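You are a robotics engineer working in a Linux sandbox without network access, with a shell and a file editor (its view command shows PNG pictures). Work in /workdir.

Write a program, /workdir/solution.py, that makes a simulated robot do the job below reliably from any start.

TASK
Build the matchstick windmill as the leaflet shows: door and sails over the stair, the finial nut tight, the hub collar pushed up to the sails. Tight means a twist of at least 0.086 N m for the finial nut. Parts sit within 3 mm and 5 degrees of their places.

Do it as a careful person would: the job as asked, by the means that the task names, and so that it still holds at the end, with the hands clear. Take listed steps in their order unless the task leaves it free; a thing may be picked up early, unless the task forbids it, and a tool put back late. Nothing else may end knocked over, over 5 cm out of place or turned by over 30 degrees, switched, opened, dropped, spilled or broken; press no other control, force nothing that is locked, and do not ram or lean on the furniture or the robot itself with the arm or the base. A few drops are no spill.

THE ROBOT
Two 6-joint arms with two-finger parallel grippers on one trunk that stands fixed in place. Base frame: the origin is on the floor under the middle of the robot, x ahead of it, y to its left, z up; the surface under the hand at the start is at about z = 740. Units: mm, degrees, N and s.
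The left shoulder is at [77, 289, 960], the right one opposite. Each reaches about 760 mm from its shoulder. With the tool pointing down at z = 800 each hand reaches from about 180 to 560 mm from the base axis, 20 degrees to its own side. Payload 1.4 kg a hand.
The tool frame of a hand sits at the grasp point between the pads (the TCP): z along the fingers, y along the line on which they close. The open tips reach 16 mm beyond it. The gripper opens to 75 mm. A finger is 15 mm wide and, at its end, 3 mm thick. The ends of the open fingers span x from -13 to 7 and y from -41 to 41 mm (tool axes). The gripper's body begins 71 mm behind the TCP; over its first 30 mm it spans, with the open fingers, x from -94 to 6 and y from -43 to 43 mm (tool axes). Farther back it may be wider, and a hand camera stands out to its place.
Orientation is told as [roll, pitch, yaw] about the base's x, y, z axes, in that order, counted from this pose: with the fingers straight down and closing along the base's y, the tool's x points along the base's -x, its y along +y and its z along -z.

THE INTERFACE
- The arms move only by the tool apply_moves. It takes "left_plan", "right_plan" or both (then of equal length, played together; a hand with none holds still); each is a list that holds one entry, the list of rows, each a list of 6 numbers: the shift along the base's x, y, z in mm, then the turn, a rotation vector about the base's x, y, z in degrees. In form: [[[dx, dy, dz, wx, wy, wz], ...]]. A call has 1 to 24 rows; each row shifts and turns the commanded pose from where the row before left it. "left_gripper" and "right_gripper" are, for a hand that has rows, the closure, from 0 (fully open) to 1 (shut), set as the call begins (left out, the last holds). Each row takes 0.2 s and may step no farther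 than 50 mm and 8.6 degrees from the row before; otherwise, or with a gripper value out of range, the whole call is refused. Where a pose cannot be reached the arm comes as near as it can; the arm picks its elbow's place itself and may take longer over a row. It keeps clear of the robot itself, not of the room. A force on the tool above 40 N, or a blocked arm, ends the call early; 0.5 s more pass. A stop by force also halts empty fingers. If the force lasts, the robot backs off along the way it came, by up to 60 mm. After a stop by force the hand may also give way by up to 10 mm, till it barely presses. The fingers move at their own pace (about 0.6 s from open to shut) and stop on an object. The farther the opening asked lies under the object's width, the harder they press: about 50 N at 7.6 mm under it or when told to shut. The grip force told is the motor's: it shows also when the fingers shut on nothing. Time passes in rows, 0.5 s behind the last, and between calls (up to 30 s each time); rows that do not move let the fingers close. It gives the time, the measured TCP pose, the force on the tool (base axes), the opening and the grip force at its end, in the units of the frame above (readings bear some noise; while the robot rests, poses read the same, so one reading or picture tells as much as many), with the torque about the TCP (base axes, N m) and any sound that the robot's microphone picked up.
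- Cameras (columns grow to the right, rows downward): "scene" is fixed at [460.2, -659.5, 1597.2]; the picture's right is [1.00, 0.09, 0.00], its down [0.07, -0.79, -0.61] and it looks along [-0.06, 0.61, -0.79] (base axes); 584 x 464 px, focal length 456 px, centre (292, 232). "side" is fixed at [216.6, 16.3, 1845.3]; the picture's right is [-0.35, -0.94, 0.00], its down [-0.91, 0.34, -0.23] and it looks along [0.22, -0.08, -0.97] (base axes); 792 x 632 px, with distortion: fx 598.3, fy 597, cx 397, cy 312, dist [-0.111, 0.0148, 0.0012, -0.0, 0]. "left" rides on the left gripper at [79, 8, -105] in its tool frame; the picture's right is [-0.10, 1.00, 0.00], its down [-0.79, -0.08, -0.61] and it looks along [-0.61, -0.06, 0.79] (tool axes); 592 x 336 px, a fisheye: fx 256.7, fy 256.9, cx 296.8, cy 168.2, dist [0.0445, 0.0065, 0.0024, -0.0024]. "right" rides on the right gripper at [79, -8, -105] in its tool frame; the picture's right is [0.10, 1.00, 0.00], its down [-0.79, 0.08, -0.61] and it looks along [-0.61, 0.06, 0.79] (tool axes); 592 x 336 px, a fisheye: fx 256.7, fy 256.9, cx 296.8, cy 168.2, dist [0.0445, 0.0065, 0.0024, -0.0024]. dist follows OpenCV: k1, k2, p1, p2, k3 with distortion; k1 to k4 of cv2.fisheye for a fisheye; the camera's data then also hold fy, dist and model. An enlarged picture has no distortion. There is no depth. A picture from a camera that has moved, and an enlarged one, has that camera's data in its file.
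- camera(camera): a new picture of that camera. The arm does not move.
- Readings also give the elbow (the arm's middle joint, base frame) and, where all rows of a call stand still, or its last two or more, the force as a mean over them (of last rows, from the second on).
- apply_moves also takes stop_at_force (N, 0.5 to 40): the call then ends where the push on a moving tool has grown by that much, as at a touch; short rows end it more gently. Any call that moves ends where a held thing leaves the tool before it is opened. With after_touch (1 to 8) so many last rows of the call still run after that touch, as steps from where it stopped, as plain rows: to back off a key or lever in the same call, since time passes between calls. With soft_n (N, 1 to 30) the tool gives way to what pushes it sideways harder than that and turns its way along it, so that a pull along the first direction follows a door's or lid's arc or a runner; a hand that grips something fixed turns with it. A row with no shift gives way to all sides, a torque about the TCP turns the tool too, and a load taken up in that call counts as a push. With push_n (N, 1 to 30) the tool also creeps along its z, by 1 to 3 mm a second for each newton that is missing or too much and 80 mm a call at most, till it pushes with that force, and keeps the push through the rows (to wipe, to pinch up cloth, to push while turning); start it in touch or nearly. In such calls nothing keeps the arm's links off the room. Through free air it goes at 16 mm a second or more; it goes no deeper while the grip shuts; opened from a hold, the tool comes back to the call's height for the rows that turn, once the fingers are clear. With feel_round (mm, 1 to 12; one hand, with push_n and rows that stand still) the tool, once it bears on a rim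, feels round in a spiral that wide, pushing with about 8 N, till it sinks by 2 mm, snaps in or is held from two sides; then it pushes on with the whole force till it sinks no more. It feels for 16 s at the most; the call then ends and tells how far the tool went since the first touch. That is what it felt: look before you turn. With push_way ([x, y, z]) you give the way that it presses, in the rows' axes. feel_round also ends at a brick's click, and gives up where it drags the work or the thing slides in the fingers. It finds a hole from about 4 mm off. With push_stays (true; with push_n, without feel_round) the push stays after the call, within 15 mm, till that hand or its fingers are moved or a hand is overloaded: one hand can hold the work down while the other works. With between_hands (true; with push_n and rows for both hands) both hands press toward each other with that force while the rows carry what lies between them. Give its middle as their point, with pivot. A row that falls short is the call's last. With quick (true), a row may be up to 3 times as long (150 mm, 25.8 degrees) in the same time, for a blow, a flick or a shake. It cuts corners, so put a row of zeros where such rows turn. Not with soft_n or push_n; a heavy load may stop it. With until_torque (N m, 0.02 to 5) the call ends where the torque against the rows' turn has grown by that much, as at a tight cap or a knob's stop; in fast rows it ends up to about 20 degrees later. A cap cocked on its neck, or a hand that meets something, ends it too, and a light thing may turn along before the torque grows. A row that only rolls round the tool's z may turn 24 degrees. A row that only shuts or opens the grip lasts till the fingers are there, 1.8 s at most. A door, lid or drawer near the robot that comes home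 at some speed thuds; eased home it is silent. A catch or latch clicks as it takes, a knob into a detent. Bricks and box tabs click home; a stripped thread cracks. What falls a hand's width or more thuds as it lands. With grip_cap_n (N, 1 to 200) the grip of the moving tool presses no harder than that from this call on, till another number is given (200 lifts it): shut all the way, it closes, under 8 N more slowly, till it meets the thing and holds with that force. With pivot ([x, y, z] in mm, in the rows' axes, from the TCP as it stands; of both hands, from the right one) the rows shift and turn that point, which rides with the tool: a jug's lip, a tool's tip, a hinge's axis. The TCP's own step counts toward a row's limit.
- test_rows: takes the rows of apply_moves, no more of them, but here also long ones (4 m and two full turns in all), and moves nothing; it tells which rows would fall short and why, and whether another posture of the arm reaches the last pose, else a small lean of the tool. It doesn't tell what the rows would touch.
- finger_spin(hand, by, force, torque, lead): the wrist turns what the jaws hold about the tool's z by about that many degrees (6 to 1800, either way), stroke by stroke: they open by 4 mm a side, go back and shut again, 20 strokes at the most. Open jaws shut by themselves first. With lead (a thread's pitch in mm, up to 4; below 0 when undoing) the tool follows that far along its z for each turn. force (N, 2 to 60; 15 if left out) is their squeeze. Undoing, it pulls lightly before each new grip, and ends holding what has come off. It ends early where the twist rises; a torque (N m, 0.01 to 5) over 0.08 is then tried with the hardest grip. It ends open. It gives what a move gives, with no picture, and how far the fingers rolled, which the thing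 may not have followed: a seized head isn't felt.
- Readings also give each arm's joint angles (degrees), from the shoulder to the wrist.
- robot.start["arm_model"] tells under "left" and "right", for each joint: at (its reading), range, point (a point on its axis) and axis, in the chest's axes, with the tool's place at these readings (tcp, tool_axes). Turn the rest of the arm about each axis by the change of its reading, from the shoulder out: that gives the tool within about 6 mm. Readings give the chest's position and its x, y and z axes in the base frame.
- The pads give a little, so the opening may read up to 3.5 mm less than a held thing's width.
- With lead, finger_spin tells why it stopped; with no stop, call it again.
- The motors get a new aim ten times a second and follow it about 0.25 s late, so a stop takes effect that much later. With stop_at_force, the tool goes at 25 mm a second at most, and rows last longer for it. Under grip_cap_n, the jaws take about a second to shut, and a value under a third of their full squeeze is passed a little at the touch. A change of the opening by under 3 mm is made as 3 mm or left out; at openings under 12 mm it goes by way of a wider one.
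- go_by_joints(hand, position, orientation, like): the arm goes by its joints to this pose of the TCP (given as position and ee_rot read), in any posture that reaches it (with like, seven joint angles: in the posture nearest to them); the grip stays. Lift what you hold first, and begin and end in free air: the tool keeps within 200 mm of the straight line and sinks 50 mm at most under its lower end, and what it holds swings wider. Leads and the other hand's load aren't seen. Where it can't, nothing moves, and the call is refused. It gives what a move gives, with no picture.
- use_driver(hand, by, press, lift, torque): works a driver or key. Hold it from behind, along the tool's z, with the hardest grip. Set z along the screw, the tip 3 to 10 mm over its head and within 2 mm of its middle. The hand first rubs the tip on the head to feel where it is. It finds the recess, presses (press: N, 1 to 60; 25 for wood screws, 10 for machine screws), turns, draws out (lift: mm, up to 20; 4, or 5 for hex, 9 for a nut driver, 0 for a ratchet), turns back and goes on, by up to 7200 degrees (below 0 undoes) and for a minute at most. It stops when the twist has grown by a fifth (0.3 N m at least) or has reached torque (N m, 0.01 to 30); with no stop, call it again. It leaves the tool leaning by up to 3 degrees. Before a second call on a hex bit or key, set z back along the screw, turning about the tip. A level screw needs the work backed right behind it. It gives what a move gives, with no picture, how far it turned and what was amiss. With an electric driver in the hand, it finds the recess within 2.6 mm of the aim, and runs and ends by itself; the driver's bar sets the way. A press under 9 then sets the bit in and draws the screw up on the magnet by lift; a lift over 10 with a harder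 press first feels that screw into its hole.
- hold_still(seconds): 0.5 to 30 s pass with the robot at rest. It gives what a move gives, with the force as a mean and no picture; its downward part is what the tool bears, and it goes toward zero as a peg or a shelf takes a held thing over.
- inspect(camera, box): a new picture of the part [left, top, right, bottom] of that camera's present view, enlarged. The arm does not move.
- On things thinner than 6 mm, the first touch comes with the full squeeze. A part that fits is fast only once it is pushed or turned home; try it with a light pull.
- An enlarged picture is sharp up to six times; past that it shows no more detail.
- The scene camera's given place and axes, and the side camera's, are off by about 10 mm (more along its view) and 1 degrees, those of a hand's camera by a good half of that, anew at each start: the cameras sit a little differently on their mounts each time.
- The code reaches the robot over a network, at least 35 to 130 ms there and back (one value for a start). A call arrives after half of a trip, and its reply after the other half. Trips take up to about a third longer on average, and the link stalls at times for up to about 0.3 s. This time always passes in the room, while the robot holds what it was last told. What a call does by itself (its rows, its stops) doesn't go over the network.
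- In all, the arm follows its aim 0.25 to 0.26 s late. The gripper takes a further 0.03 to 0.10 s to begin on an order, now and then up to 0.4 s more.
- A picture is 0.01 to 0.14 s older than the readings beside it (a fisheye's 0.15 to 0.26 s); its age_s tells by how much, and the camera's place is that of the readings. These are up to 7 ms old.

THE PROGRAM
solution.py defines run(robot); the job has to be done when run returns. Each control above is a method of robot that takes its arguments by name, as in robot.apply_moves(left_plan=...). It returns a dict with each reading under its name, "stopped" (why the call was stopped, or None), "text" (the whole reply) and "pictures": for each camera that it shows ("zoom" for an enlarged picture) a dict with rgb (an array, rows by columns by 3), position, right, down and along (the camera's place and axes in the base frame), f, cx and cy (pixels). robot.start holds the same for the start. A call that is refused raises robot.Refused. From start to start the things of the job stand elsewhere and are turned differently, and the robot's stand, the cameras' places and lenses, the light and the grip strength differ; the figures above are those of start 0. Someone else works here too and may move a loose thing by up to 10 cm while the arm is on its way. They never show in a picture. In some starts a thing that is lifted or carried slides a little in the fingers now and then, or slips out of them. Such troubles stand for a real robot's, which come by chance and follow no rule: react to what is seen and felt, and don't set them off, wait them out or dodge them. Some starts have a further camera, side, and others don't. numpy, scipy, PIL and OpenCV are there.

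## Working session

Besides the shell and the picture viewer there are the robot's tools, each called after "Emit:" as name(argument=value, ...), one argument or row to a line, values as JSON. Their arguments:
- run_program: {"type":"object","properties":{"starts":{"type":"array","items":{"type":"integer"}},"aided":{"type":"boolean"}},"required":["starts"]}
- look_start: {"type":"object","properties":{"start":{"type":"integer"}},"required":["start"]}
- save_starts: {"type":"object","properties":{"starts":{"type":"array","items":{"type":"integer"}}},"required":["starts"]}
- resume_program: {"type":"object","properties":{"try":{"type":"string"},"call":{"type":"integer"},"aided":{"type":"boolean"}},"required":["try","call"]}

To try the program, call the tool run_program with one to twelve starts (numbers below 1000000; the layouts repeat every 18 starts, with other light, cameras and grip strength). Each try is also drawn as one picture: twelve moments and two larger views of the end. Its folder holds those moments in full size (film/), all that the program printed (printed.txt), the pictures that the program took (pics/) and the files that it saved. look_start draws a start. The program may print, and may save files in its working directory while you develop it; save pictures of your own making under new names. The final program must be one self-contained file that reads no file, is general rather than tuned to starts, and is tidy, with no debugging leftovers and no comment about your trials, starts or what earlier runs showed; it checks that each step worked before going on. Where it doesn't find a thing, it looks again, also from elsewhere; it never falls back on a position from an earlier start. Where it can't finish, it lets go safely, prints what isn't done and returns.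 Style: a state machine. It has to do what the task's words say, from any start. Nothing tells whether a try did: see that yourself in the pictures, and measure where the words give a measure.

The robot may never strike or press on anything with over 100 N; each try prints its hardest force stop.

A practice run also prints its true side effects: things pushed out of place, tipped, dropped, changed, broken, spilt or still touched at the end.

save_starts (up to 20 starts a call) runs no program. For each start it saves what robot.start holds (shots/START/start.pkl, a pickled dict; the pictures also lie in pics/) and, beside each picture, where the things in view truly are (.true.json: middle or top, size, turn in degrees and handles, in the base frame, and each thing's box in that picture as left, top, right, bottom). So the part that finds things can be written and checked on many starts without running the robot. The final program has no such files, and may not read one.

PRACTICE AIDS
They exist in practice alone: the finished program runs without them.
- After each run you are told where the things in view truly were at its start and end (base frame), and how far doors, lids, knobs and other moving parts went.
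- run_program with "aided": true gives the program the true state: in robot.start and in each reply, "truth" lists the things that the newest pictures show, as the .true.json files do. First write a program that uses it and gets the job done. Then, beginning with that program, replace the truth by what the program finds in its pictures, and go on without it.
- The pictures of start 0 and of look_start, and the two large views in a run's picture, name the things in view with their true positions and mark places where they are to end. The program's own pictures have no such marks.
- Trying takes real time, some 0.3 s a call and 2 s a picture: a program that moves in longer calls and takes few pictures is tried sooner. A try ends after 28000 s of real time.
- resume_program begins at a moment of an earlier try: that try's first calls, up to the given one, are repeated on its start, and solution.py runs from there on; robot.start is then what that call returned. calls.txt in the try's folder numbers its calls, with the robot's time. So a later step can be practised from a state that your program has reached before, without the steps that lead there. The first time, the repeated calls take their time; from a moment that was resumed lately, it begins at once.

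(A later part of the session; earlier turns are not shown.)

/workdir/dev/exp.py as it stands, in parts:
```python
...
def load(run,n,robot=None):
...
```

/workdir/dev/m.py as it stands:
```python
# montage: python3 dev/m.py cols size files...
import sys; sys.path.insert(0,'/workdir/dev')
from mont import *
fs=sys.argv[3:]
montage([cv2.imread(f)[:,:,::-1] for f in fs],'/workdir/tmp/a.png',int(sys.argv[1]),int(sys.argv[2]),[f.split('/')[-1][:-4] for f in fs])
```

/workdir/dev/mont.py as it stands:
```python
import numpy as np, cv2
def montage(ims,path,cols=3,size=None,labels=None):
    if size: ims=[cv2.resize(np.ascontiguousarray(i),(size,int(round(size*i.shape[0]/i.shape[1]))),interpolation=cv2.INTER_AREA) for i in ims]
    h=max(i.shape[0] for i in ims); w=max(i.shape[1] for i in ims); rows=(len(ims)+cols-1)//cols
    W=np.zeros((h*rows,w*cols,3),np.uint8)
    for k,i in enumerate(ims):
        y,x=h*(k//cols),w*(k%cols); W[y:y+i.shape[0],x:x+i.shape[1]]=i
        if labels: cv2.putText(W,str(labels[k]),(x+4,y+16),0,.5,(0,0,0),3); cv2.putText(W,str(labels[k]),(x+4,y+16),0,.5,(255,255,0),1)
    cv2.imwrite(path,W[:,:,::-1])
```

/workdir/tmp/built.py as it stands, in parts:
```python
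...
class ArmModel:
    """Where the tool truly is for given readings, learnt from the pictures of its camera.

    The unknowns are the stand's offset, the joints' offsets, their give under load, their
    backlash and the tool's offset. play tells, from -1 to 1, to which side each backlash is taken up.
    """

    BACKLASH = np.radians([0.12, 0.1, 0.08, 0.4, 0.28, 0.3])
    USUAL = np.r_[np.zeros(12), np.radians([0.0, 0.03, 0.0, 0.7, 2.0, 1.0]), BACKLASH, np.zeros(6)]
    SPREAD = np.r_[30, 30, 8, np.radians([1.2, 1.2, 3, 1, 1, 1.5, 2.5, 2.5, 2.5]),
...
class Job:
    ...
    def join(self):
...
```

```bash
cd /workdir; awk '$1>=539' runs/040_start18/log.txt | cut -c1-190 | head -150
```

```text
539  mill sta 0.3/0.5(0.7) doo 0.5/0.3(0.9) wid 0.3/1.9(0.9) gal 0.4/0.5(0.7) med 0.4/0.2(1.0) nar 0.4/1.0(1.0) hea 0.8/0.8(0.9) roo 0.6/2.9(0.9) fin 0.7/2.6(0.8) cam 0.78/569 0.90/698
539  yaws [-0.   1.5  0.5  0.2  0.8  0.8]
539 == locate tail vane 1545s
542  holder 0.7 0.9
542  seen tail vane [  69.4 -365.3   26.3] up [-0.0, -0.0, 1.0] s0.73 c0.9 lead inf n1
545  holder 0.7 1.0
545  seen tail vane [  69.9 -364.8   26.3] up [-0.01, -0.01, 1.0] s0.70 c1.0 lead inf n2
545 == plan tail vane 1553s
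545  plan R cost 8.3 w 5 open 21 21 lean 50 q [ 40.  43.  62.  32. 118.  30.]
545 == take tail vane 1553s
549  confirm [0.1 -0.3 0.4|-0.8 0.6 -0.1] s0.71 c0.5 cam 0.79/53
550  missed [-0.9 1.3 -0.2|-0.3 0.3 -0.2]
551  closed 4.8 5
554  load [-0.9 -0.1 -1.9|-0.3 -0.8 -1.0] s0.65 c1.5 n1 cam 0.83/65
554 == plan tail vane 1564s
554  plan R cost 6.0 w 5 open None 21 lean 50 q [ 40.  43.  62.  32. 116.  29.]
554 == present tail vane 1564s
558  bymill 0.86/133 [-0.7 1.5 0.5|-0.1 0.5 0.2]
560  load [-2.9 -0.4 0.2|-0.1 -0.5 0.3] s0.58 c2.0 n5 cam 0.00/0 0.73/60
560 == plan tail vane 1589s
560  plan R cost 7.1 w 5 open None 21 lean 49 q [ 39.  44.  61.  33. 116.  29.]
560 == present tail vane 1589s
563  bymill 0.82/107 [0.4 -0.6 0.7|-0.0 0.3 0.1]
565  load [-0.0 -0.0 -0.2|0.2 -1.0 0.1] s0.70 c2.0 n1 cam 0.00/0 0.10/11
565 == join tail vane 1597s
567  bymill 0.85/128 [0.3 0.2 -1.6|-0.0 0.2 0.0]
568  joint own [0.3 -0.1 0.3|0.0 -0.2 -0.1] 0.68 par [-0.4 -0.1 -0.2|0.2 0.2 0.2] 0.86 cam 0.00/0 0.68/78
572  peck 0 14.2 13 [-1.1 -0.8  1.9]
574  bymill 0.85/143 [0.0 -0.5 -0.2|0.0 0.2 -0.0]
575  joint own [-0.3 -0.2 -0.5|0.7 -0.2 -0.2] 0.71 par [-0.0 -0.2 0.0|0.1 -0.4 -0.2] 0.74 cam 0.00/0 0.73/93
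587  peck 1 11.8 13 [ 0.6 -0.2  1.8]
588  bymill 0.87/145 [-0.6 0.4 1.1|0.1 -0.1 0.6]
589  joint own [0.4 -0.1 0.2|0.1 -0.1 -0.0] 0.65 par [-1.1 -0.4 0.0|0.1 -0.1 -0.9] 0.69 cam 0.00/0 0.38/50
591  bymill 0.86/115 [0.1 -0.4 0.6|0.2 -0.1 0.5]
592  joint own [-0.1 -0.1 -0.4|-0.3 -0.0 0.8] 0.61 par [-0.5 -0.5 0.0|0.3 0.2 -0.4] 0.82 cam 0.00/0 0.78/94
596  peck 2 13.1 13 [-1.3 -1.6  1.6]
598  bymill 0.87/128 [0.3 -0.8 -0.2|0.1 -0.0 0.2]
599  joint own [-0.5 -0.1 -0.3|-0.1 -0.0 0.6] 0.66 par [0.2 -0.3 0.0|0.1 0.0 -0.3] 0.89 cam 0.00/0 0.75/92
606  peck 3 12.7 13 [1.2 1.2 2.3]
608  bymill 0.84/109 [0.3 -0.3 -0.2|0.1 -0.1 -0.2]
609  joint own [-0.4 -0.0 -0.3|-0.1 0.2 0.2] 0.72 par [0.1 -0.4 0.0|0.0 -0.0 -0.1] 0.84 cam 0.00/0 0.81/97
614  peck 4 12.6 13 [-0.4  0.8  0.5]
616  bymill 0.88/140 [-0.3 -0.8 -0.4|0.1 0.2 -0.2]
617  joint own [0.5 -0.2 0.5|-0.2 -0.2 0.4] 0.79 par [-0.4 -0.1 -0.1|-0.2 0.0 -0.0] 0.88 cam 0.00/0 0.72/88
632  peck 5 12.5 13 [-0.5 -0.2  0.7]
634  bymill 0.87/111 [0.6 0.8 0.1|0.1 -0.1 -0.3]
635  joint own [-0.7 0.0 -0.2|-0.1 0.1 -0.2] 0.78 par [0.3 -0.6 0.1|0.1 -0.0 0.1] 0.88 cam 0.00/0 0.84/97
643  peck 6 13.2 13 [-2.2 -1.7  0.7]
645  bymill 0.86/137 [-1.1 -0.4 -0.7|0.1 0.1 -0.1]
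646  joint own [0.5 -0.2 0.8|-0.4 -0.0 0.1] 0.82 par [-0.3 -0.1 -0.1|-0.2 0.0 0.0] 0.86 cam 0.00/0 0.80/98
655  peck 7 11.6 13 [-4.4 -4.8 -1.1]
656  bymill 0.85/137 [-0.3 0.2 0.4|-0.2 -0.0 0.3]
657  joint own [1.1 -0.1 -0.1|0.2 0.0 0.3] 0.81 par [-0.3 -0.6 0.3|-0.2 0.0 -0.5] 0.76 cam 0.00/0 0.83/104
657 !! the tail vane does not go on enter<join<run
657 == recover tail vane 1814s
662 == plan tail vane 1827s
662  plan R cost 15.0 w 5 open None 21 lean 48 q [ 40.  45.  57.  37. 118.  32.]
662 == present tail vane 1827s
665  bymill 0.82/100 [0.3 -0.4 -0.6|-0.3 0.0 0.0]
667  bymill 0.81/240 [-0.2 -0.0 0.7|0.0 -0.0 0.2]
667  load [0.4 0.3 0.2|0.3 -0.2 0.4] s0.61 c1.9 n1 cam 0.00/0 0.82/27
667 == join tail vane 1835s
669  bymill 0.83/112 [0.4 0.0 1.5|0.1 0.1 0.0]
670  joint own [-0.0 0.1 -0.3|-0.0 0.1 -0.5] 0.68 par [0.0 -0.3 -0.0|0.1 -0.1 0.2] 0.94 cam 0.00/0 0.79/31
682  peck 0 12.4 13 [-4.6 -4.   1.1]
684  bymill 0.85/142 [-1.4 -0.3 -1.1|0.0 -0.0 -0.2]
685  joint own [0.3 0.1 0.3|0.0 -0.1 -0.1] 0.84 par [-0.5 0.0 -0.1|-0.5 -0.1 0.6] 0.80 cam 0.00/0 0.80/39
691  peck 1 12.2 13 [-3.4 -3.6  1.6]
693  bymill 0.84/137 [-0.2 0.7 -0.6|-0.3 -0.0 0.4]
694  joint own [-0.4 -0.0 0.0|-0.0 0.1 0.0] 0.74 par [0.1 -0.0 0.0|-0.5 -0.1 0.4] 0.85 cam 0.00/0 0.80/39
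695  peck 2 11.7 13 [-2.2 -2.3  0.8]
696  bymill 0.85/140 [-0.5 0.3 1.6|-0.4 -0.1 0.5]
697  joint own [0.1 0.1 -0.4|-0.1 0.1 -0.0] 0.64 par [-0.1 -0.3 0.1|-0.4 0.3 -0.0] 0.82 cam 0.00/0 0.80/39
699  bymill 0.86/138 [0.4 -0.3 1.8|-0.4 -0.0 0.3]
700  joint own [0.2 0.2 -0.3|0.0 -0.2 -0.1] 0.65 par [-0.1 -0.1 0.0|-0.1 -0.1 0.2] 0.79 cam 0.00/0 0.78/38
706  peck 3 12.6 13 [-3.2 -3.7  1. ]
708  bymill 0.86/141 [-0.0 0.3 -0.1|-0.1 -0.1 -0.0]
709  joint own [-0.3 0.1 -0.2|-0.0 -0.1 0.0] 0.74 par [0.0 -0.0 0.0|-0.2 -0.1 0.6] 0.73 cam 0.00/0 0.73/36
716  peck 4 11.4 13 [-3.1 -2.8  0.9]
717  bymill 0.87/140 [-0.4 0.7 2.0|-0.1 -0.1 0.5]
718  joint own [0.1 0.2 -0.3|-0.0 0.0 0.1] 0.66 par [-0.1 -0.1 0.1|-0.2 -0.1 0.4] 0.86 cam 0.00/0 0.73/36
720  bymill 0.85/141 [-0.6 0.8 -0.4|-0.3 0.0 0.6]
721  joint own [-0.2 0.1 -0.4|0.5 -0.3 0.5] 0.87 par [-0.0 -0.2 0.1|0.1 -0.2 0.1] 0.79 cam 0.00/0 0.46/18
723  peck 5 11.9 13 [-1.2 -0.9  1.8]
724  bymill 0.85/145 [-1.2 -0.4 2.0|0.1 -0.3 0.2]
725  joint own [0.5 0.2 -0.7|0.1 0.5 0.8] 0.81 par [-0.3 -0.2 0.2|-0.3 0.5 0.2] 0.75 cam 0.00/0 0.82/40
727  bymill 0.84/108 [0.4 -0.8 1.6|-0.1 -0.1 0.3]
728  joint own [0.1 0.3 -0.1|0.3 -0.4 -1.1] 0.61 par [-0.0 -0.0 0.0|0.1 -0.1 0.5] 0.78 cam 0.00/0 0.83/30
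735  peck 6 12.6 13 [-4.9 -5.1  0.2]
737  bymill 0.86/142 [-1.2 0.2 0.0|0.2 -0.2 -0.2]
738  joint own [0.1 0.3 -0.3|-0.1 0.2 0.8] 0.74 par [-0.1 -0.1 0.1|-0.0 -0.0 0.5] 0.76 cam 0.00/0 0.77/33
745  peck 7 12.5 13 [-4.2 -4.2 -0.4]
745 !! the tail vane does not go on enter<join<run
745 == recover tail vane 1972s
749 == plan tail vane 1981s
749  plan R cost 20.2 w 5 open None 21 lean 49 q [ 40.  45.  57.  36. 118.  31.]
749 == present tail vane 1982s
753  bymill 0.83/112 [-0.5 -0.3 -0.6|-0.1 0.0 0.0]
754  load [1.6 0.3 -0.9|0.2 0.3 -0.7] s0.77 c2.0 n1 cam 0.00/0 0.78/110
754 == join tail vane 1988s
756  bymill 0.85/149 [-0.1 -0.2 1.0|-0.0 0.1 -0.1]
757  joint own [0.5 0.1 -0.0|-0.2 0.3 -0.6] 0.68 par [1.0 0.1 -0.1|-0.2 0.3 -0.1] 0.81 cam 0.00/0 0.67/109
760  peck 0 12.3 13 [-2.7 -2.2  1.1]
762  bymill 0.85/143 [0.4 0.5 -0.2|-0.1 0.0 -0.1]
763  joint own [-0.7 -0.0 0.0|-0.2 -0.4 -0.2] 0.79 par [0.2 -0.0 -0.1|-0.3 0.3 -0.4] 0.76 cam 0.00/0 0.54/85
770  peck 1 12.4 13 [-1.1 -0.2  2.4]
772  bymill 0.84/118 [0.7 -0.3 -1.9|-0.2 0.1 -0.2]
773  joint own [-1.2 -0.3 1.0|0.2 -0.3 -0.2] 0.75 par [-0.3 0.2 -0.1|0.2 0.3 -0.2] 0.95 cam 0.00/0 0.83/121
776  peck 2 11.9 13 [-2.9 -3.3  0.8]
777  bymill 0.84/140 [-0.7 0.2 1.0|0.3 0.0 -0.3]
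778  joint own [1.0 -0.0 0.1|-0.1 0.5 -0.3] 0.82 par [0.2 -0.2 0.1|-0.5 0.2 0.1] 0.85 cam 0.00/0 0.74/119
780  bymill 0.83/133 [-0.1 0.3 0.2|-0.1 0.3 -0.5]
781  joint own [-0.6 0.2 0.2|0.3 -0.8 -0.2] 0.76 par [0.2 -0.1 -0.1|-0.3 -0.1 0.4] 0.83 cam 0.00/0 0.52/84
791  peck 3 12.1 13 [-2.4 -0.8  0.8]
793  bymill 0.85/116 [-0.1 1.0 -0.8|-0.1 0.0 0.2]
794  joint own [-0.0 -0.4 0.8|-0.1 0.3 0.2] 0.80 par [-0.3 0.1 -0.1|0.2 0.2 -0.3] 0.95 cam 0.00/0 0.72/108
798  peck 4 12.3 13 [-1.1 -1.2  1.4]
800  bymill 0.86/137 [0.3 -0.4 -0.6|-0.0 0.1 -0.1]
801  joint own [0.1 -0.2 0.5|-0.0 0.0 -0.5] 0.75 par [-0.1 0.1 -0.1|-0.4 -0.2 0.2] 0.83 cam 0.00/0 0.58/94
811  peck 5 12.0 13 [-3.1 -1.1  1. ]
812  bymill 0.84/140 [-1.8 -0.5 -0.0|0.1 -0.5 0.1]
813  joint own [0.6 0.0 0.4|-0.6 0.5 -0.2] 0.85 par [-0.5 -0.0 -0.2|-0.4 1.0 0.1] 0.72 cam 0.00/0 0.54/86
815  bymill 0.83/143 [-0.3 -0.8 -1.0|-0.3 0.1 -0.2]
816  joint own [0.3 0.0 -0.0|-0.3 -0.5 -0.2] 0.69 par [0.1 -0.3 0.2|0.1 0.1 -0.1] 0.89 cam 0.00/0 0.70/108
818  peck 6 10.5 13 [-2.9 -2.5  0.2]
819  bymill 0.86/144 [-0.4 0.2 1.8|0.1 0.1 0.1]
820  joint own [0.1 -0.2 0.6|0.2 -0.3 -0.2] 0.82 par [0.1 -0.2 0.1|-0.2 0.0 -0.0] 0.90 cam 0.00/0 0.77/123
822  bymill 0.88/135 [-0.6 0.5 0.9|0.0 0.0 0.1]
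823  joint own [-0.5 -0.0 0.0|0.3 0.1 0.5] 0.74 par [-0.1 -0.0 0.0|0.2 0.1 -0.1] 0.93 cam 0.00/0 0.77/114
830  peck 7 11.8 13 [-1.5 -2.5  1. ]
831  bymill 0.85/146 [0.1 -1.1 -0.6|0.2 0.2 -0.5]
832  joint own [0.3 0.0 0.0|-0.4 -0.0 -0.2] 0.94 par [0.2 -0.2 0.1|-0.3 -0.0 0.2] 0.87 cam 0.00/0 0.76/121
834  bymill 0.75/139 [-1.9 -1.4 0.0|0.4 -0.2 -0.5]
835  joint own [0.1 0.0 -0.0|-0.0 0.1 -0.0] 0.04 par [0.9 0.5 -0.1|0.1 0.4 1.8] 0.70 cam 0.00/0 0.74/128
835  load [1.0 0.1 -0.6|0.1 -0.1 0.1] s0.79 c2.2 n1 cam 0.00/0 0.74/128
835  joint own [-0.1 0.0 0.0|0.0 0.0 0.2] 0.62 par [1.0 0.3 -0.1|-0.0 0.9 0.9] 0.77 cam 0.00/0 0.74/128
835  push -0.8 rocked [1.0 0.3 -0.1|-0.0 0.9 0.9] [4.4 4.7 1.6]
835 == let_go tail vane 2115s
838  bymill 0.79/160 [0.5 -1.6 0.5|0.1 0.0 -0.8]
839  joint own [-0.0 0.4 -0.0|-1.5 -2.0 0.3] 0.63 par [0.4 0.1 -0.0|-0.1 0.2 0.5] 0.79 cam 0.00/0 0.73/125
839  joint own [-0.3 0.3 0.2|-1.5 -2.3 0.3] 0.68 par [-0.2 0.1 0.0|0.0 -0.5 1.1] 0.80 cam 0.00/0 0.73/125
839  joint own [-0.4 0.0 -0.4|-0.8 -1.5 0.2] 0.40 par [-0.0 0.2 0.1|0.0 -0.1 0.2] 0.78 cam 0.00/0 0.73/125
839  joint own [-0.9 0.2 -0.0|-0.4 -0.8 -0.0] 0.22 par [0.0 0.2 -0.0|0.1 -0.1 0.1] 0.77 cam 0.00/0 0.73/125
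839  joint own [-1.1 0.1 0.0|-0.1 -0.6 0.4] 0.25 par [-0.0 0.1 0.0|0.0 0.0 -0.0] 0.76 cam 0.00/0 0.73/125
839  seat -0.1 aside 0.5 abs [-1.1 0.3 -0.9|-2.4 -1.9 3.4]
839 == locate wind shaft 2122s
839 == plan wind shaft 2122s
839  plan L cost 5.2 w 16 open 32 32 lean 40 q [ 42.  24.  92.  31. 115.  40.]
839 == take wind shaft 2122s
844  confirm [-0.0 0.1 -0.0|-0.0 0.1 -0.0] s0.98 c1.9 cam 0.73/222
```

```bash
cd /workdir; export OMP_NUM_THREADS=1 OPENBLAS_NUM_THREADS=1; awk '$1>=844' runs/040_start18/log.txt | grep -v bymill | cut -c1-170 | head -120; o=runs/040_start18/o; python3 dev/m.py 4 400 $o/0589_joint* $o/0657_joint* $o/0820_joint* $o/0835_joint*
```

```text
844  confirm [-0.0 0.1 -0.0|-0.0 0.1 -0.0] s0.98 c1.9 cam 0.73/222
845  missed [-0.5 1.9 1.3|-0.6 -0.4 -0.4]
846  closed 15.4 16
848  load [0.5 0.1 -0.5|-0.0 0.1 -0.0] s0.89 c1.2 n1 cam 0.74/297
848 == plan wind shaft 2134s
848  plan L cost 0.9 w 16 open None 32 lean 40 q [ 42.  24.  91.  31. 115.  41.]
848 == present wind shaft 2134s
854  load [-1.0 -0.1 -0.6|-0.5 -0.3 0.1] s0.80 c2.2 n1 cam 0.88/28 0.88/299
854 == join wind shaft 2143s
857  joint own [0.4 -0.4 0.2|-0.1 -0.4 0.1] 0.81 par [0.2 1.3 0.4|0.2 0.0 0.0] 0.86 cam 0.92/33 0.87/292
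862  peck 0 15.0 19 [-0.4 -2.1  1.1]
864  joint own [-0.7 -0.1 -0.1|0.0 0.5 -0.1] 0.75 par [0.6 1.0 0.3|0.2 0.3 -4.2] 0.88 cam 0.89/31 0.86/266
867  joint own [-1.0 -0.1 0.0|0.1 -0.0 -0.2] 0.76 par [0.5 0.7 0.2|0.5 0.0 -3.7] 0.89 cam 0.92/36 0.87/264
867  push 9.2 rocked [0.5 0.7 0.2|0.5 0.0 -3.7] [-5.3  2.3  0.1]
870  joint own [-0.1 0.3 0.6|0.1 0.1 0.2] 0.74 par [2.5 0.7 0.6|0.4 2.1 -1.4] 0.90 cam 0.92/34 0.87/253
870  push 7.0 rocked [2.5 0.7 0.6|0.4 2.1 -1.4] [-0.8 -1.1  0.8]
873  joint own [-0.8 -0.3 0.2|0.1 -0.5 0.1] 0.75 par [0.7 0.7 -0.1|0.7 -0.1 -1.5] 0.88 cam 0.92/33 0.86/252
873  push 2.4 rocked [0.7 0.7 -0.1|0.7 -0.1 -1.5] [-4.3  3.1 -0.3]
876  joint own [-0.1 0.2 -0.2|-0.3 0.4 -0.3] 0.56 par [-0.7 0.7 0.4|0.0 -0.3 -1.5] 0.86 cam 0.87/41 0.89/260
876  push 0.3 rocked [-0.7 0.7 0.4|0.0 -0.3 -1.5] [-3.2  2.2 -1.6]
876 == let_go wind shaft 2186s
881  joint own [-0.0 1.0 -0.5|0.3 -2.6 -0.2] 0.55 par [-0.2 0.7 0.1|0.6 -0.1 -1.6] 0.87 cam 0.82/40 0.85/241
881  joint own [0.2 0.0 -0.6|-0.1 -2.5 1.3] 0.53 par [-0.0 0.4 -0.0|0.2 -0.0 -0.1] 0.90 cam 0.82/40 0.85/241
881  joint own [0.2 -0.3 -0.8|-0.1 -2.4 1.6] 0.82 par [-0.0 0.2 -0.0|0.1 0.0 0.1] 0.91 cam 0.82/40 0.85/241
881  seat 3.8 aside 0.2 abs [-4.8 -1.5 -1.2|-0.0 -2.6 4.3]
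881 !! the wind shaft is not seen on its seat let_go<run
881 == recover wind shaft 2192s
883 == locate wind shaft 2193s
888  joint own [0.1 -0.8 -0.9|-0.6 -2.4 1.6] 0.83 par [-0.2 -0.6 0.0|0.0 -0.1 -0.2] 0.84 cam 0.86/183 0.93/249
888  seat 3.6 aside 0.2 abs [-4.8 -2.0 -1.3|-0.4 -2.6 4.4]
888 == press_home wind shaft 2200s
896  joint own [0.2 -0.0 -0.8|-0.2 -2.4 1.7] 0.77 par [0.4 0.3 -0.0|-0.2 0.2 0.4] 0.87 cam 0.88/23 0.89/260
896  seat 3.9 aside 0.3 abs [-4.6 -1.6 -1.2|0.0 -2.6 4.3]
897  missed [-3.3 -1.0 -1.9|-0.2 -0.8 -0.5]
898  closed 15.4 16
901  joint own [-0.7 0.3 0.8|0.0 0.9 -0.7] 0.71 par [0.1 0.4 -0.1|0.0 -0.0 -1.1] 0.88 cam 0.88/30 0.90/275
901  push 2.6 rocked [0.1 0.4 -0.1|0.0 -0.0 -1.1] [-4.   3.4 -1. ]
904  joint own [0.5 1.1 1.0|-0.0 0.4 -0.1] 0.59 par [1.6 0.9 0.5|-0.8 1.0 -0.3] 0.88 cam 0.87/20 0.89/274
904  push 0.8 rocked [1.6 0.9 0.5|-0.8 1.0 -0.3] [ 2.4 -2.4  0.1]
904 == let_go wind shaft 2224s
908  joint own [0.7 0.4 -0.6|0.1 -2.0 0.5] 0.79 par [0.4 0.3 0.1|-0.1 0.1 -0.3] 0.81 cam 0.84/31 0.89/266
908  seat 0.6 aside 0.2 abs [-0.9 -0.9 -0.9|0.1 -2.1 3.4]
908 == locate red sail 2229s
908 == plan red sail 2229s
908  plan R cost 7.1 w 5 open 21 21 lean 50 q [ 35.  38.  74.  34.  48. -45.]
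908 == take red sail 2229s
912  confirm [0.3 0.7 0.1|0.1 -0.0 -0.1] s0.61 c1.2 cam 0.74/202
913  missed [-0.7 -0.1 -0.3|-0.0 -0.1 0.1]
914  closed 4.5 5
916  load [-0.8 -4.0 -13.2|0.1 2.1 -0.2] s0.28 c-0.1 n5 cam 0.88/177
916 !! the red sail is not seen in the hand sight_load<check_load<take<take<run
916 == recover red sail 2244s
918 == plan red sail 2246s
918  plan R cost 10.3 w 5 open None 21 lean 50 q [ 35.  38.  75.  34.  48. -45.]
918 == present red sail 2246s
922  load [0.2 -0.6 1.9|-0.4 -0.3 0.3] s0.59 c0.4 n5 cam 0.84/420 0.96/154
922 == join red sail 2260s
925  joint own [-0.1 0.2 -0.2|0.1 0.0 0.1] 0.57 par [0.3 -0.2 -0.2|0.0 -0.1 0.2] 0.64 cam 0.83/417 0.97/146
940  peck 0 26.1 29.5 [-0.1  0.8 -0.1]
942  joint own [0.2 0.8 -0.0|0.2 -0.1 -0.1] 0.56 par [0.4 0.6 1.1|-0.8 1.6 -0.7] 0.57 cam 0.80/398 0.93/118
945  joint own [-0.3 -0.7 -0.8|-0.5 -0.1 0.3] 0.62 par [-0.2 0.2 -0.0|0.0 -0.1 -2.0] 0.26 cam 0.71/307 0.55/61
945 !! the red sail and its seat are not seen well measure<push_home<join<run
945 == recover red sail 2310s
949 == plan red sail 2336s
949  plan R cost 19.4 w 5 open None 21 lean 50 q [ 34.  39.  74.  34.  48. -45.]
949 == present red sail 2336s
953  load [0.2 -1.1 0.1|-0.0 0.1 0.2] s0.61 c0.3 n1 cam 0.85/424 0.92/120
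953 == join red sail 2346s
956  joint own [0.0 -0.3 -0.2|-0.1 0.1 0.0] 0.59 par [-0.1 0.4 0.2|-0.8 0.6 -1.3] 0.64 cam 0.85/426 0.91/101
963  peck 0 27.2 29.5 [-0.5 -0.4 -0.5]
965  joint own [0.1 0.2 -0.2|0.1 0.2 -0.0] 0.61 par [0.4 1.0 0.5|-1.1 0.6 -1.0] 0.71 cam 0.79/397 0.94/87
968  joint own [-0.1 0.2 -0.2|-0.1 -0.2 0.2] 0.58 par [0.0 -0.2 0.1|-0.0 0.1 -1.1] 0.22 cam 0.71/327 0.51/44
968 !! the red sail and its seat are not seen well measure<push_home<join<run
968 == recover red sail 2382s
976  load [-9.1 6.7 -7.3|-3.7 -5.3 -1.7] s0.39 c0.1 n5 cam 0.91/135
981  confirm [-0.0 -0.7 0.0|0.1 0.0 1.7] s0.59 c1.1 cam 0.87/250
981 == review red sail 2430s
986  mill sta 0.4/1.1(0.9) doo 0.6/0.6(0.9) wid 0.4/1.4(0.8) gal 0.4/1.2(0.7) med 0.5/0.7(1.0) nar 0.8/0.9(1.0) hea 1.3/1.1(0.9) roo 1.1/0.8(0.9) fin 1.2/2.5(0.7) tai 1.4
986  yaws [-0.   0.4 -1.1 -0.7 -0.4 -1.1]
986 == locate red sail 2440s
986 == plan red sail 2440s
986  plan L cost 2.4 w 5 open 21 21 lean 51 q [ 18.  23.  97.  34.  41. -62.]
986 == take red sail 2440s
990  confirm [0.7 0.3 0.0|-0.1 0.0 0.0] s0.63 c0.2 cam 0.76/109
991  missed [-2.0 -1.2 1.3|-0.3 -0.6 -0.4]
992  closed 4.5 5
994  load [-0.4 -0.8 -2.2|2.8 3.2 -1.6] s0.84 c0.6 n5 cam 0.85/155
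994 == plan red sail 2455s
994  plan L cost 0.2 w 5 open None 21 lean 55 q [ 17.  22. 100.  30.  38. -60.]
994 == present red sail 2455s
1000  load [1.5 -8.5 2.6|-4.5 1.7 0.9] s0.71 c1.6 n5 cam 0.42/212 0.92/415
1000 == plan red sail 2475s
1000  plan L cost 0.0 w 5 open None 21 lean 50 q [ 17.  22.  99.  34.  42. -63.]
1000 == present red sail 2475s
1005  load [-0.3 -0.1 -0.1|0.0 -0.1 -0.1] s0.72 c1.6 n1 cam 0.42/226 0.93/410
1005 == join red sail 2485s
1009  joint own [-0.6 0.2 -0.6|-0.1 0.0 -0.1] 0.71 par [0.2 0.1 -0.2|0.5 -0.2 -0.2] 0.73 cam 0.50/265 0.91/440
1013  peck 0 25.3 29.5 [-0.3 -0.1  0.6]
1015  joint own [0.8 0.1 1.1|-0.3 -0.3 -0.0] 0.69 par [1.0 -0.2 -0.0|0.9 0.3 0.9] 0.66 cam 0.44/232 0.94/487
1018  joint own [-0.0 0.4 -0.3|0.1 0.3 -0.2] 0.67 par [1.3 -0.2 -0.3|0.5 -0.1 0.4] 0.67 cam 0.26/133 0.95/479
1018  push 10.5 rocked [1.3 -0.2 -0.3|0.5 -0.1 0.4] [-4.7  0.2 -0.5]
1021  joint own [0.5 0.0 0.2|-0.4 -0.4 -0.5] 0.65 par [0.7 -0.4 0.1|0.5 0.1 0.4] 0.66 cam 0.32/164 0.94/453
1021  push 1.3 rocked [0.7 -0.4 0.1|0.5 0.1 0.4] [-3.2 -0.5  0.1]
1024  joint own [-0.6 1.0 -0.9|0.3 1.0 0.4] 0.64 par [0.3 -0.3 -0.1|0.3 -0.5 -0.5] 0.75 cam 0.34/176 0.95/456
1024  push 0.5 rocked [0.3 -0.3 -0.1|0.3 -0.5 -0.5] [-4.2  1.1 -0.5]
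1024 == let_go red sail 2535s
1029  joint own [0.7 0.5 -0.0|0.1 1.0 0.6] 0.66 par [1.0 -0.0 0.0|0.2 0.0 -0.9] 0.64 cam 0.56/293 0.94/454
1029  joint own [-0.4 0.3 -0.3|-0.6 1.1 0.7] 0.60 par [-0.3 -0.1 0.0|0.1 0.1 0.0] 0.66 cam 0.56/293 0.94/454
1029  joint own [2.0 0.1 0.9|-1.0 0.1 0.3] 0.55 par [0.4 0.1 -0.1|0.1 0.1 0.1] 0.61 cam 0.56/293 0.94/454
1029  joint own [1.7 -0.7 0.6|0.4 -0.1 -2.0] 0.27 par [0.3 0.0 0.0|0.3 -0.2 -0.0] 0.54 cam 0.56/293 0.94/454
1029  joint own [1.2 -0.6 -1.8|-0.4 -1.2 1.5] 0.19 par [-0.3 -0.0 0.1|0.2 0.2 0.2] 0.52 cam 0.56/293 0.94/454
1029  joint own [-0.0 -0.4 0.2|-0.4 -0.9 1.7] 0.18 par [0.1 0.0 -0.1|0.1 -0.1 0.1] 0.48 cam 0.56/293 0.94/454
1029  joint own [0.7 -0.9 0.2|0.6 -1.2 -0.7] 0.16 par [-0.1 -0.0 -0.0|0.0 0.0 0.2] 0.48 cam 0.56/293 0.94/454
1029  joint own [0.9 -1.1 0.1|-1.5 -2.0 0.6] 0.15 par [-0.3 -0.0 -0.0|0.0 -0.1 -0.1] 0.42 cam 0.56/293 0.94/454
1029  joint own [0.5 0.3 0.9|0.9 -1.4 -0.8] 0.13 par [-0.2 -0.0 -0.1|-0.1 -0.1 -0.2] 0.41 cam 0.56/293 0.94/454
1029  seat 0.9 aside 0.4 abs [-1.5 2.4 -2.0|-0.4 -1.5 -0.4]
1029 == locate blue sail 2554s
1032  holder 0.7 0.9
1032  seen blue sail [ -99.8 -274.9   66.4] up [0.01, 1.0, -0.01] s0.70 c0.9 lead inf n1
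1034  holder 0.7 0.8
```

View /workdir/tmp/a.png

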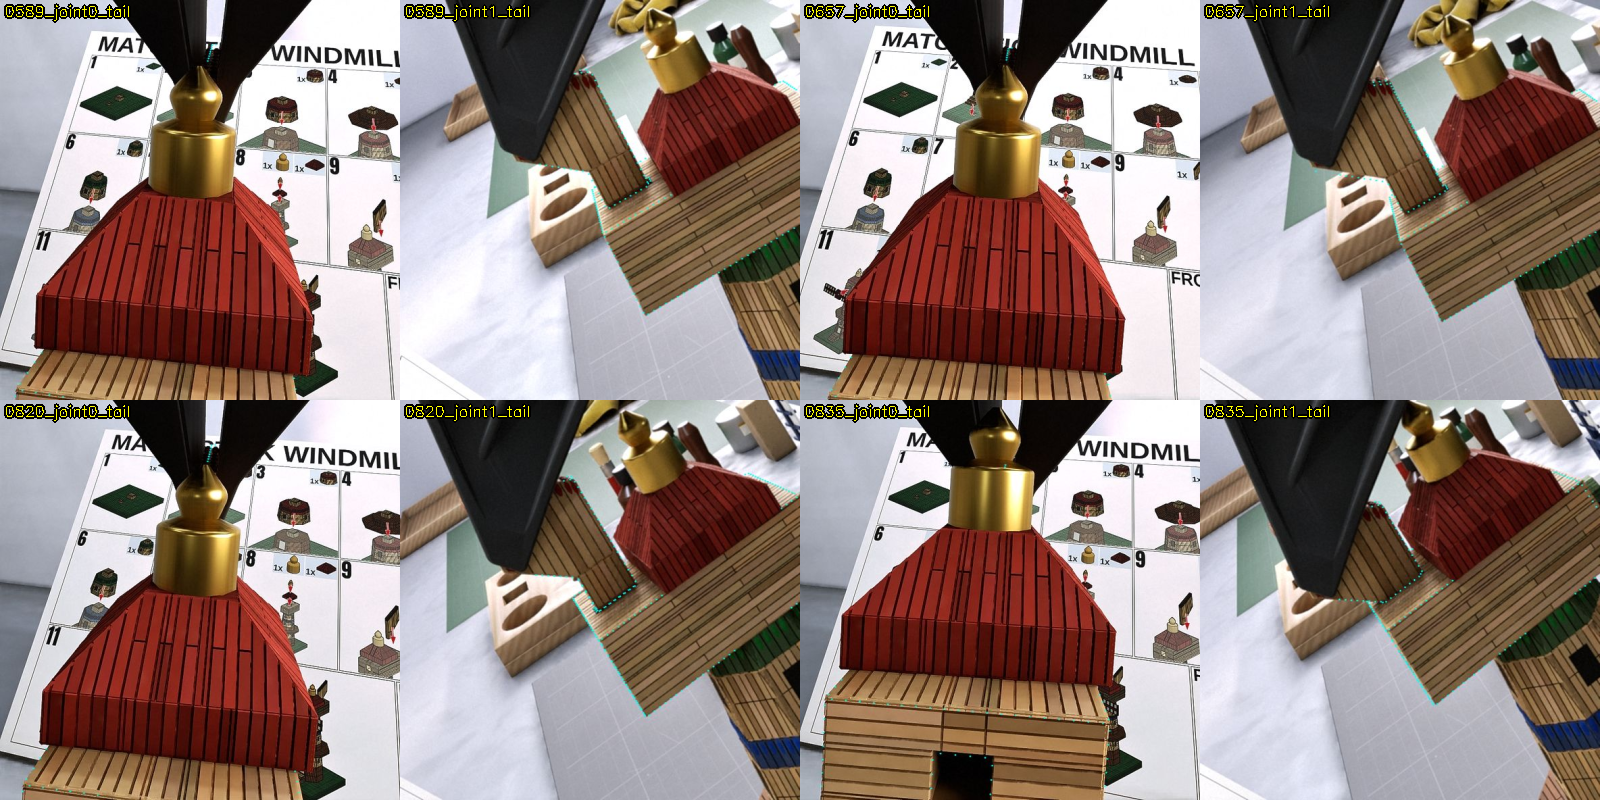

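```bash
cd /workdir; export OMP_NUM_THREADS=1 OPENBLAS_NUM_THREADS=1; cat > dev/pic.py <<'E'
import sys,pickle,cv2,numpy as np
# pic.py out run:n[:x0,y0,x1,y1] ...   (fractions)
out=[]
for a in sys.argv[2:]:
    p=a.split(':'); nm,k,d=pickle.load(open(f'/workdir/runs/{p[0]}/r/{int(p[1]):04d}.pkl','rb'))
    im=cv2.imdecode(list(d['pictures'].values())[0]['rgb'],1)[::-1,::-1,::-1]
    if len(p)>2:
        f=[float(x) for x in p[2].split(',')]; H,W=im.shape[:2]; im=im[int(f[1]*H):int(f[3]*H),int(f[0]*W):int(f[2]*W)]
    s=int(sys.argv[1]); im=cv2.resize(im,(s,s),interpolation=cv2.INTER_CUBIC).copy(); cv2.putText(im,':'.join(p[:2]),(4,14),0,.45,(0,255,255)); out.append(im)
c=max(1,min(len(out),1600//s))
while len(out)%c: out.append(0*out[0])
cv2.imwrite('/workdir/tmp/a.png',np.vstack([np.hstack(out[i:i+c]) for i in range(0,len(out),c)]))
E
python3 dev/pic.py 520 040_start18:568:.3,.3,.75,.75 040_start18:589:.3,.3,.75,.75 040_start18:657:.3,.3,.75,.75 040_start18:820:.3,.3,.75,.75 040_start18:832:.3,.3,.75,.75 040_start18:549; for s in 19 23; do echo "--- $s"; awk '/== join tail/{f=1} f' runs/040_start$s/log.txt | grep -E "peck|push|!!|seat|==" | cut -c1-120 | head -42; done
```

```text
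--- 19
651 == join tail vane 1706s
660  peck 0 1.2 13 [-0.5 -0.4  1.7]
665  push -0.6 rocked [-0.7 -0.2 -0.2|-0.3 -0.1 -0.2] [-5.6 -5.9 -1.2]
665 == let_go tail vane 1741s
669 !! the tail vane is not seen on its seat let_go<run
669 == recover tail vane 1750s
671 == locate tail vane 1752s
686 == plan tail vane 1775s
686 !! no hand can take the tail vane to its place plan<to_seat<plan<run
686 == recover tail vane 1776s
688 == locate tail vane 1777s
688 == plan tail vane 1777s
688 !! no hand can take the tail vane to its place plan<to_seat<plan<run
688 == recover tail vane 1778s
690 == review tail vane 1779s
696 == locate tail vane 1789s
696 == plan tail vane 1789s
696 !! no hand can take the tail vane to its place plan<to_seat<plan<run
696 == recover tail vane 1790s
698 == locate tail vane 1792s
698 == plan tail vane 1792s
698 !! no hand can take the tail vane to its place plan<to_seat<plan<run
698 == recover tail vane 1792s
700 == locate tail vane 1794s
700 == plan tail vane 1794s
700 !! no hand can take the tail vane to its place plan<to_seat<plan<run
700 == recover tail vane 1794s
702 == review tail vane 1796s
708 == locate tail vane 1807s
708 == plan tail vane 1807s
708 !! no hand can take the tail vane to its place plan<to_seat<plan<run
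708 == recover tail vane 1808s
710 == locate tail vane 1810s
710 == plan tail vane 1810s
710 !! no hand can take the tail vane to its place plan<to_seat<plan<run
710 == recover tail vane 1811s
712 == locate tail vane 1812s
712 == plan tail vane 1812s
712 !! no hand can take the tail vane to its place plan<to_seat<plan<run
712 == recover tail vane 1813s
--- 23
628 == join tail vane 1698s
641  peck 0 14.1 13 [-2.3 -1.6 -1. ]
651  peck 1 13.9 13 [-0.4  0.8  0.3]
666  peck 2 18.3 13 [-0.6  0.2  0.7]
684  peck 3 14.7 13 [-3.5 -2.9 -1.3]
694  peck 4 15.3 13 [-1.4 -2.4 -0.1]
712  peck 5 14.2 13 [-1.3 -1.7 -0.9]
728  peck 6 12.1 13 [2.  2.8 1.6]
733  peck 7 11.1 13 [-2.2 -1.3 -0.3]
735 !! the tail vane does not go on enter<join<run
735 == recover tail vane 2030s
740 == plan tail vane 2041s
740 == set_down tail vane 2042s
748 == plan tail vane 2054s
748 == take tail vane 2054s
756 == plan tail vane 2068s
756 == present tail vane 2068s
762 == join tail vane 2079s
769  peck 0 11.5 13 [-2.4  2.8  1.6]
777  peck 1 11.5 13 [-2.1  2.3  1.9]
785  peck 2 11.0 13 [-3.5  2.5  1.8]
796  peck 3 11.1 13 [-3.8  2.5  2.3]
808  peck 4 11.3 13 [-3.4  3.3  1.7]
818  peck 5 11.6 13 [-4.1  2.6  2.4]
827  peck 6 10.7 13 [-2.6  1.7  1. ]
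836  peck 7 11.4 13 [-2.6  2.5  1.3]
838 !! the tail vane does not go on enter<join<run
838 == recover tail vane 2179s
843 == plan tail vane 2191s
843 == present tail vane 2191s
847 == join tail vane 2198s
854  peck 0 12.9 13 [-3.4  2.6  2.6]
860  peck 1 7.9 13 [-1.7  2.   1.2]
865  push 4.6 rocked [-0.0 -0.9 -0.4|1.2 1.0 -0.1] [ 1.5 -2.1  2.5]
868  push 3.7 rocked [0.6 -0.5 -0.3|0.7 -0.0 2.5] [ 3.4 -1.4  1. ]
871  push 3.1 rocked [1.8 -0.7 -0.5|0.8 0.5 1.8] [-4.9  3.3  1.5]
874  push 3.4 rocked [1.4 -1.6 -0.1|1.8 0.7 2.5] [ 1.1 -1.7  4.2]
877  push 2.8 rocked [1.1 -0.8 -0.7|0.9 -0.1 1.0] [ 2.5 -2.6  4.3]
880  push 3.3 rocked [3.3 -2.5 -0.3|1.8 1.0 3.4] [1.1 0.6 5.4]
883  push 2.9 rocked [1.4 -1.8 -0.2|1.4 1.2 1.5] [-4.5  3.7  2.1]
883 !! the tail vane does not go home push_home<join<run
883 == recover tail vane 2280s
```

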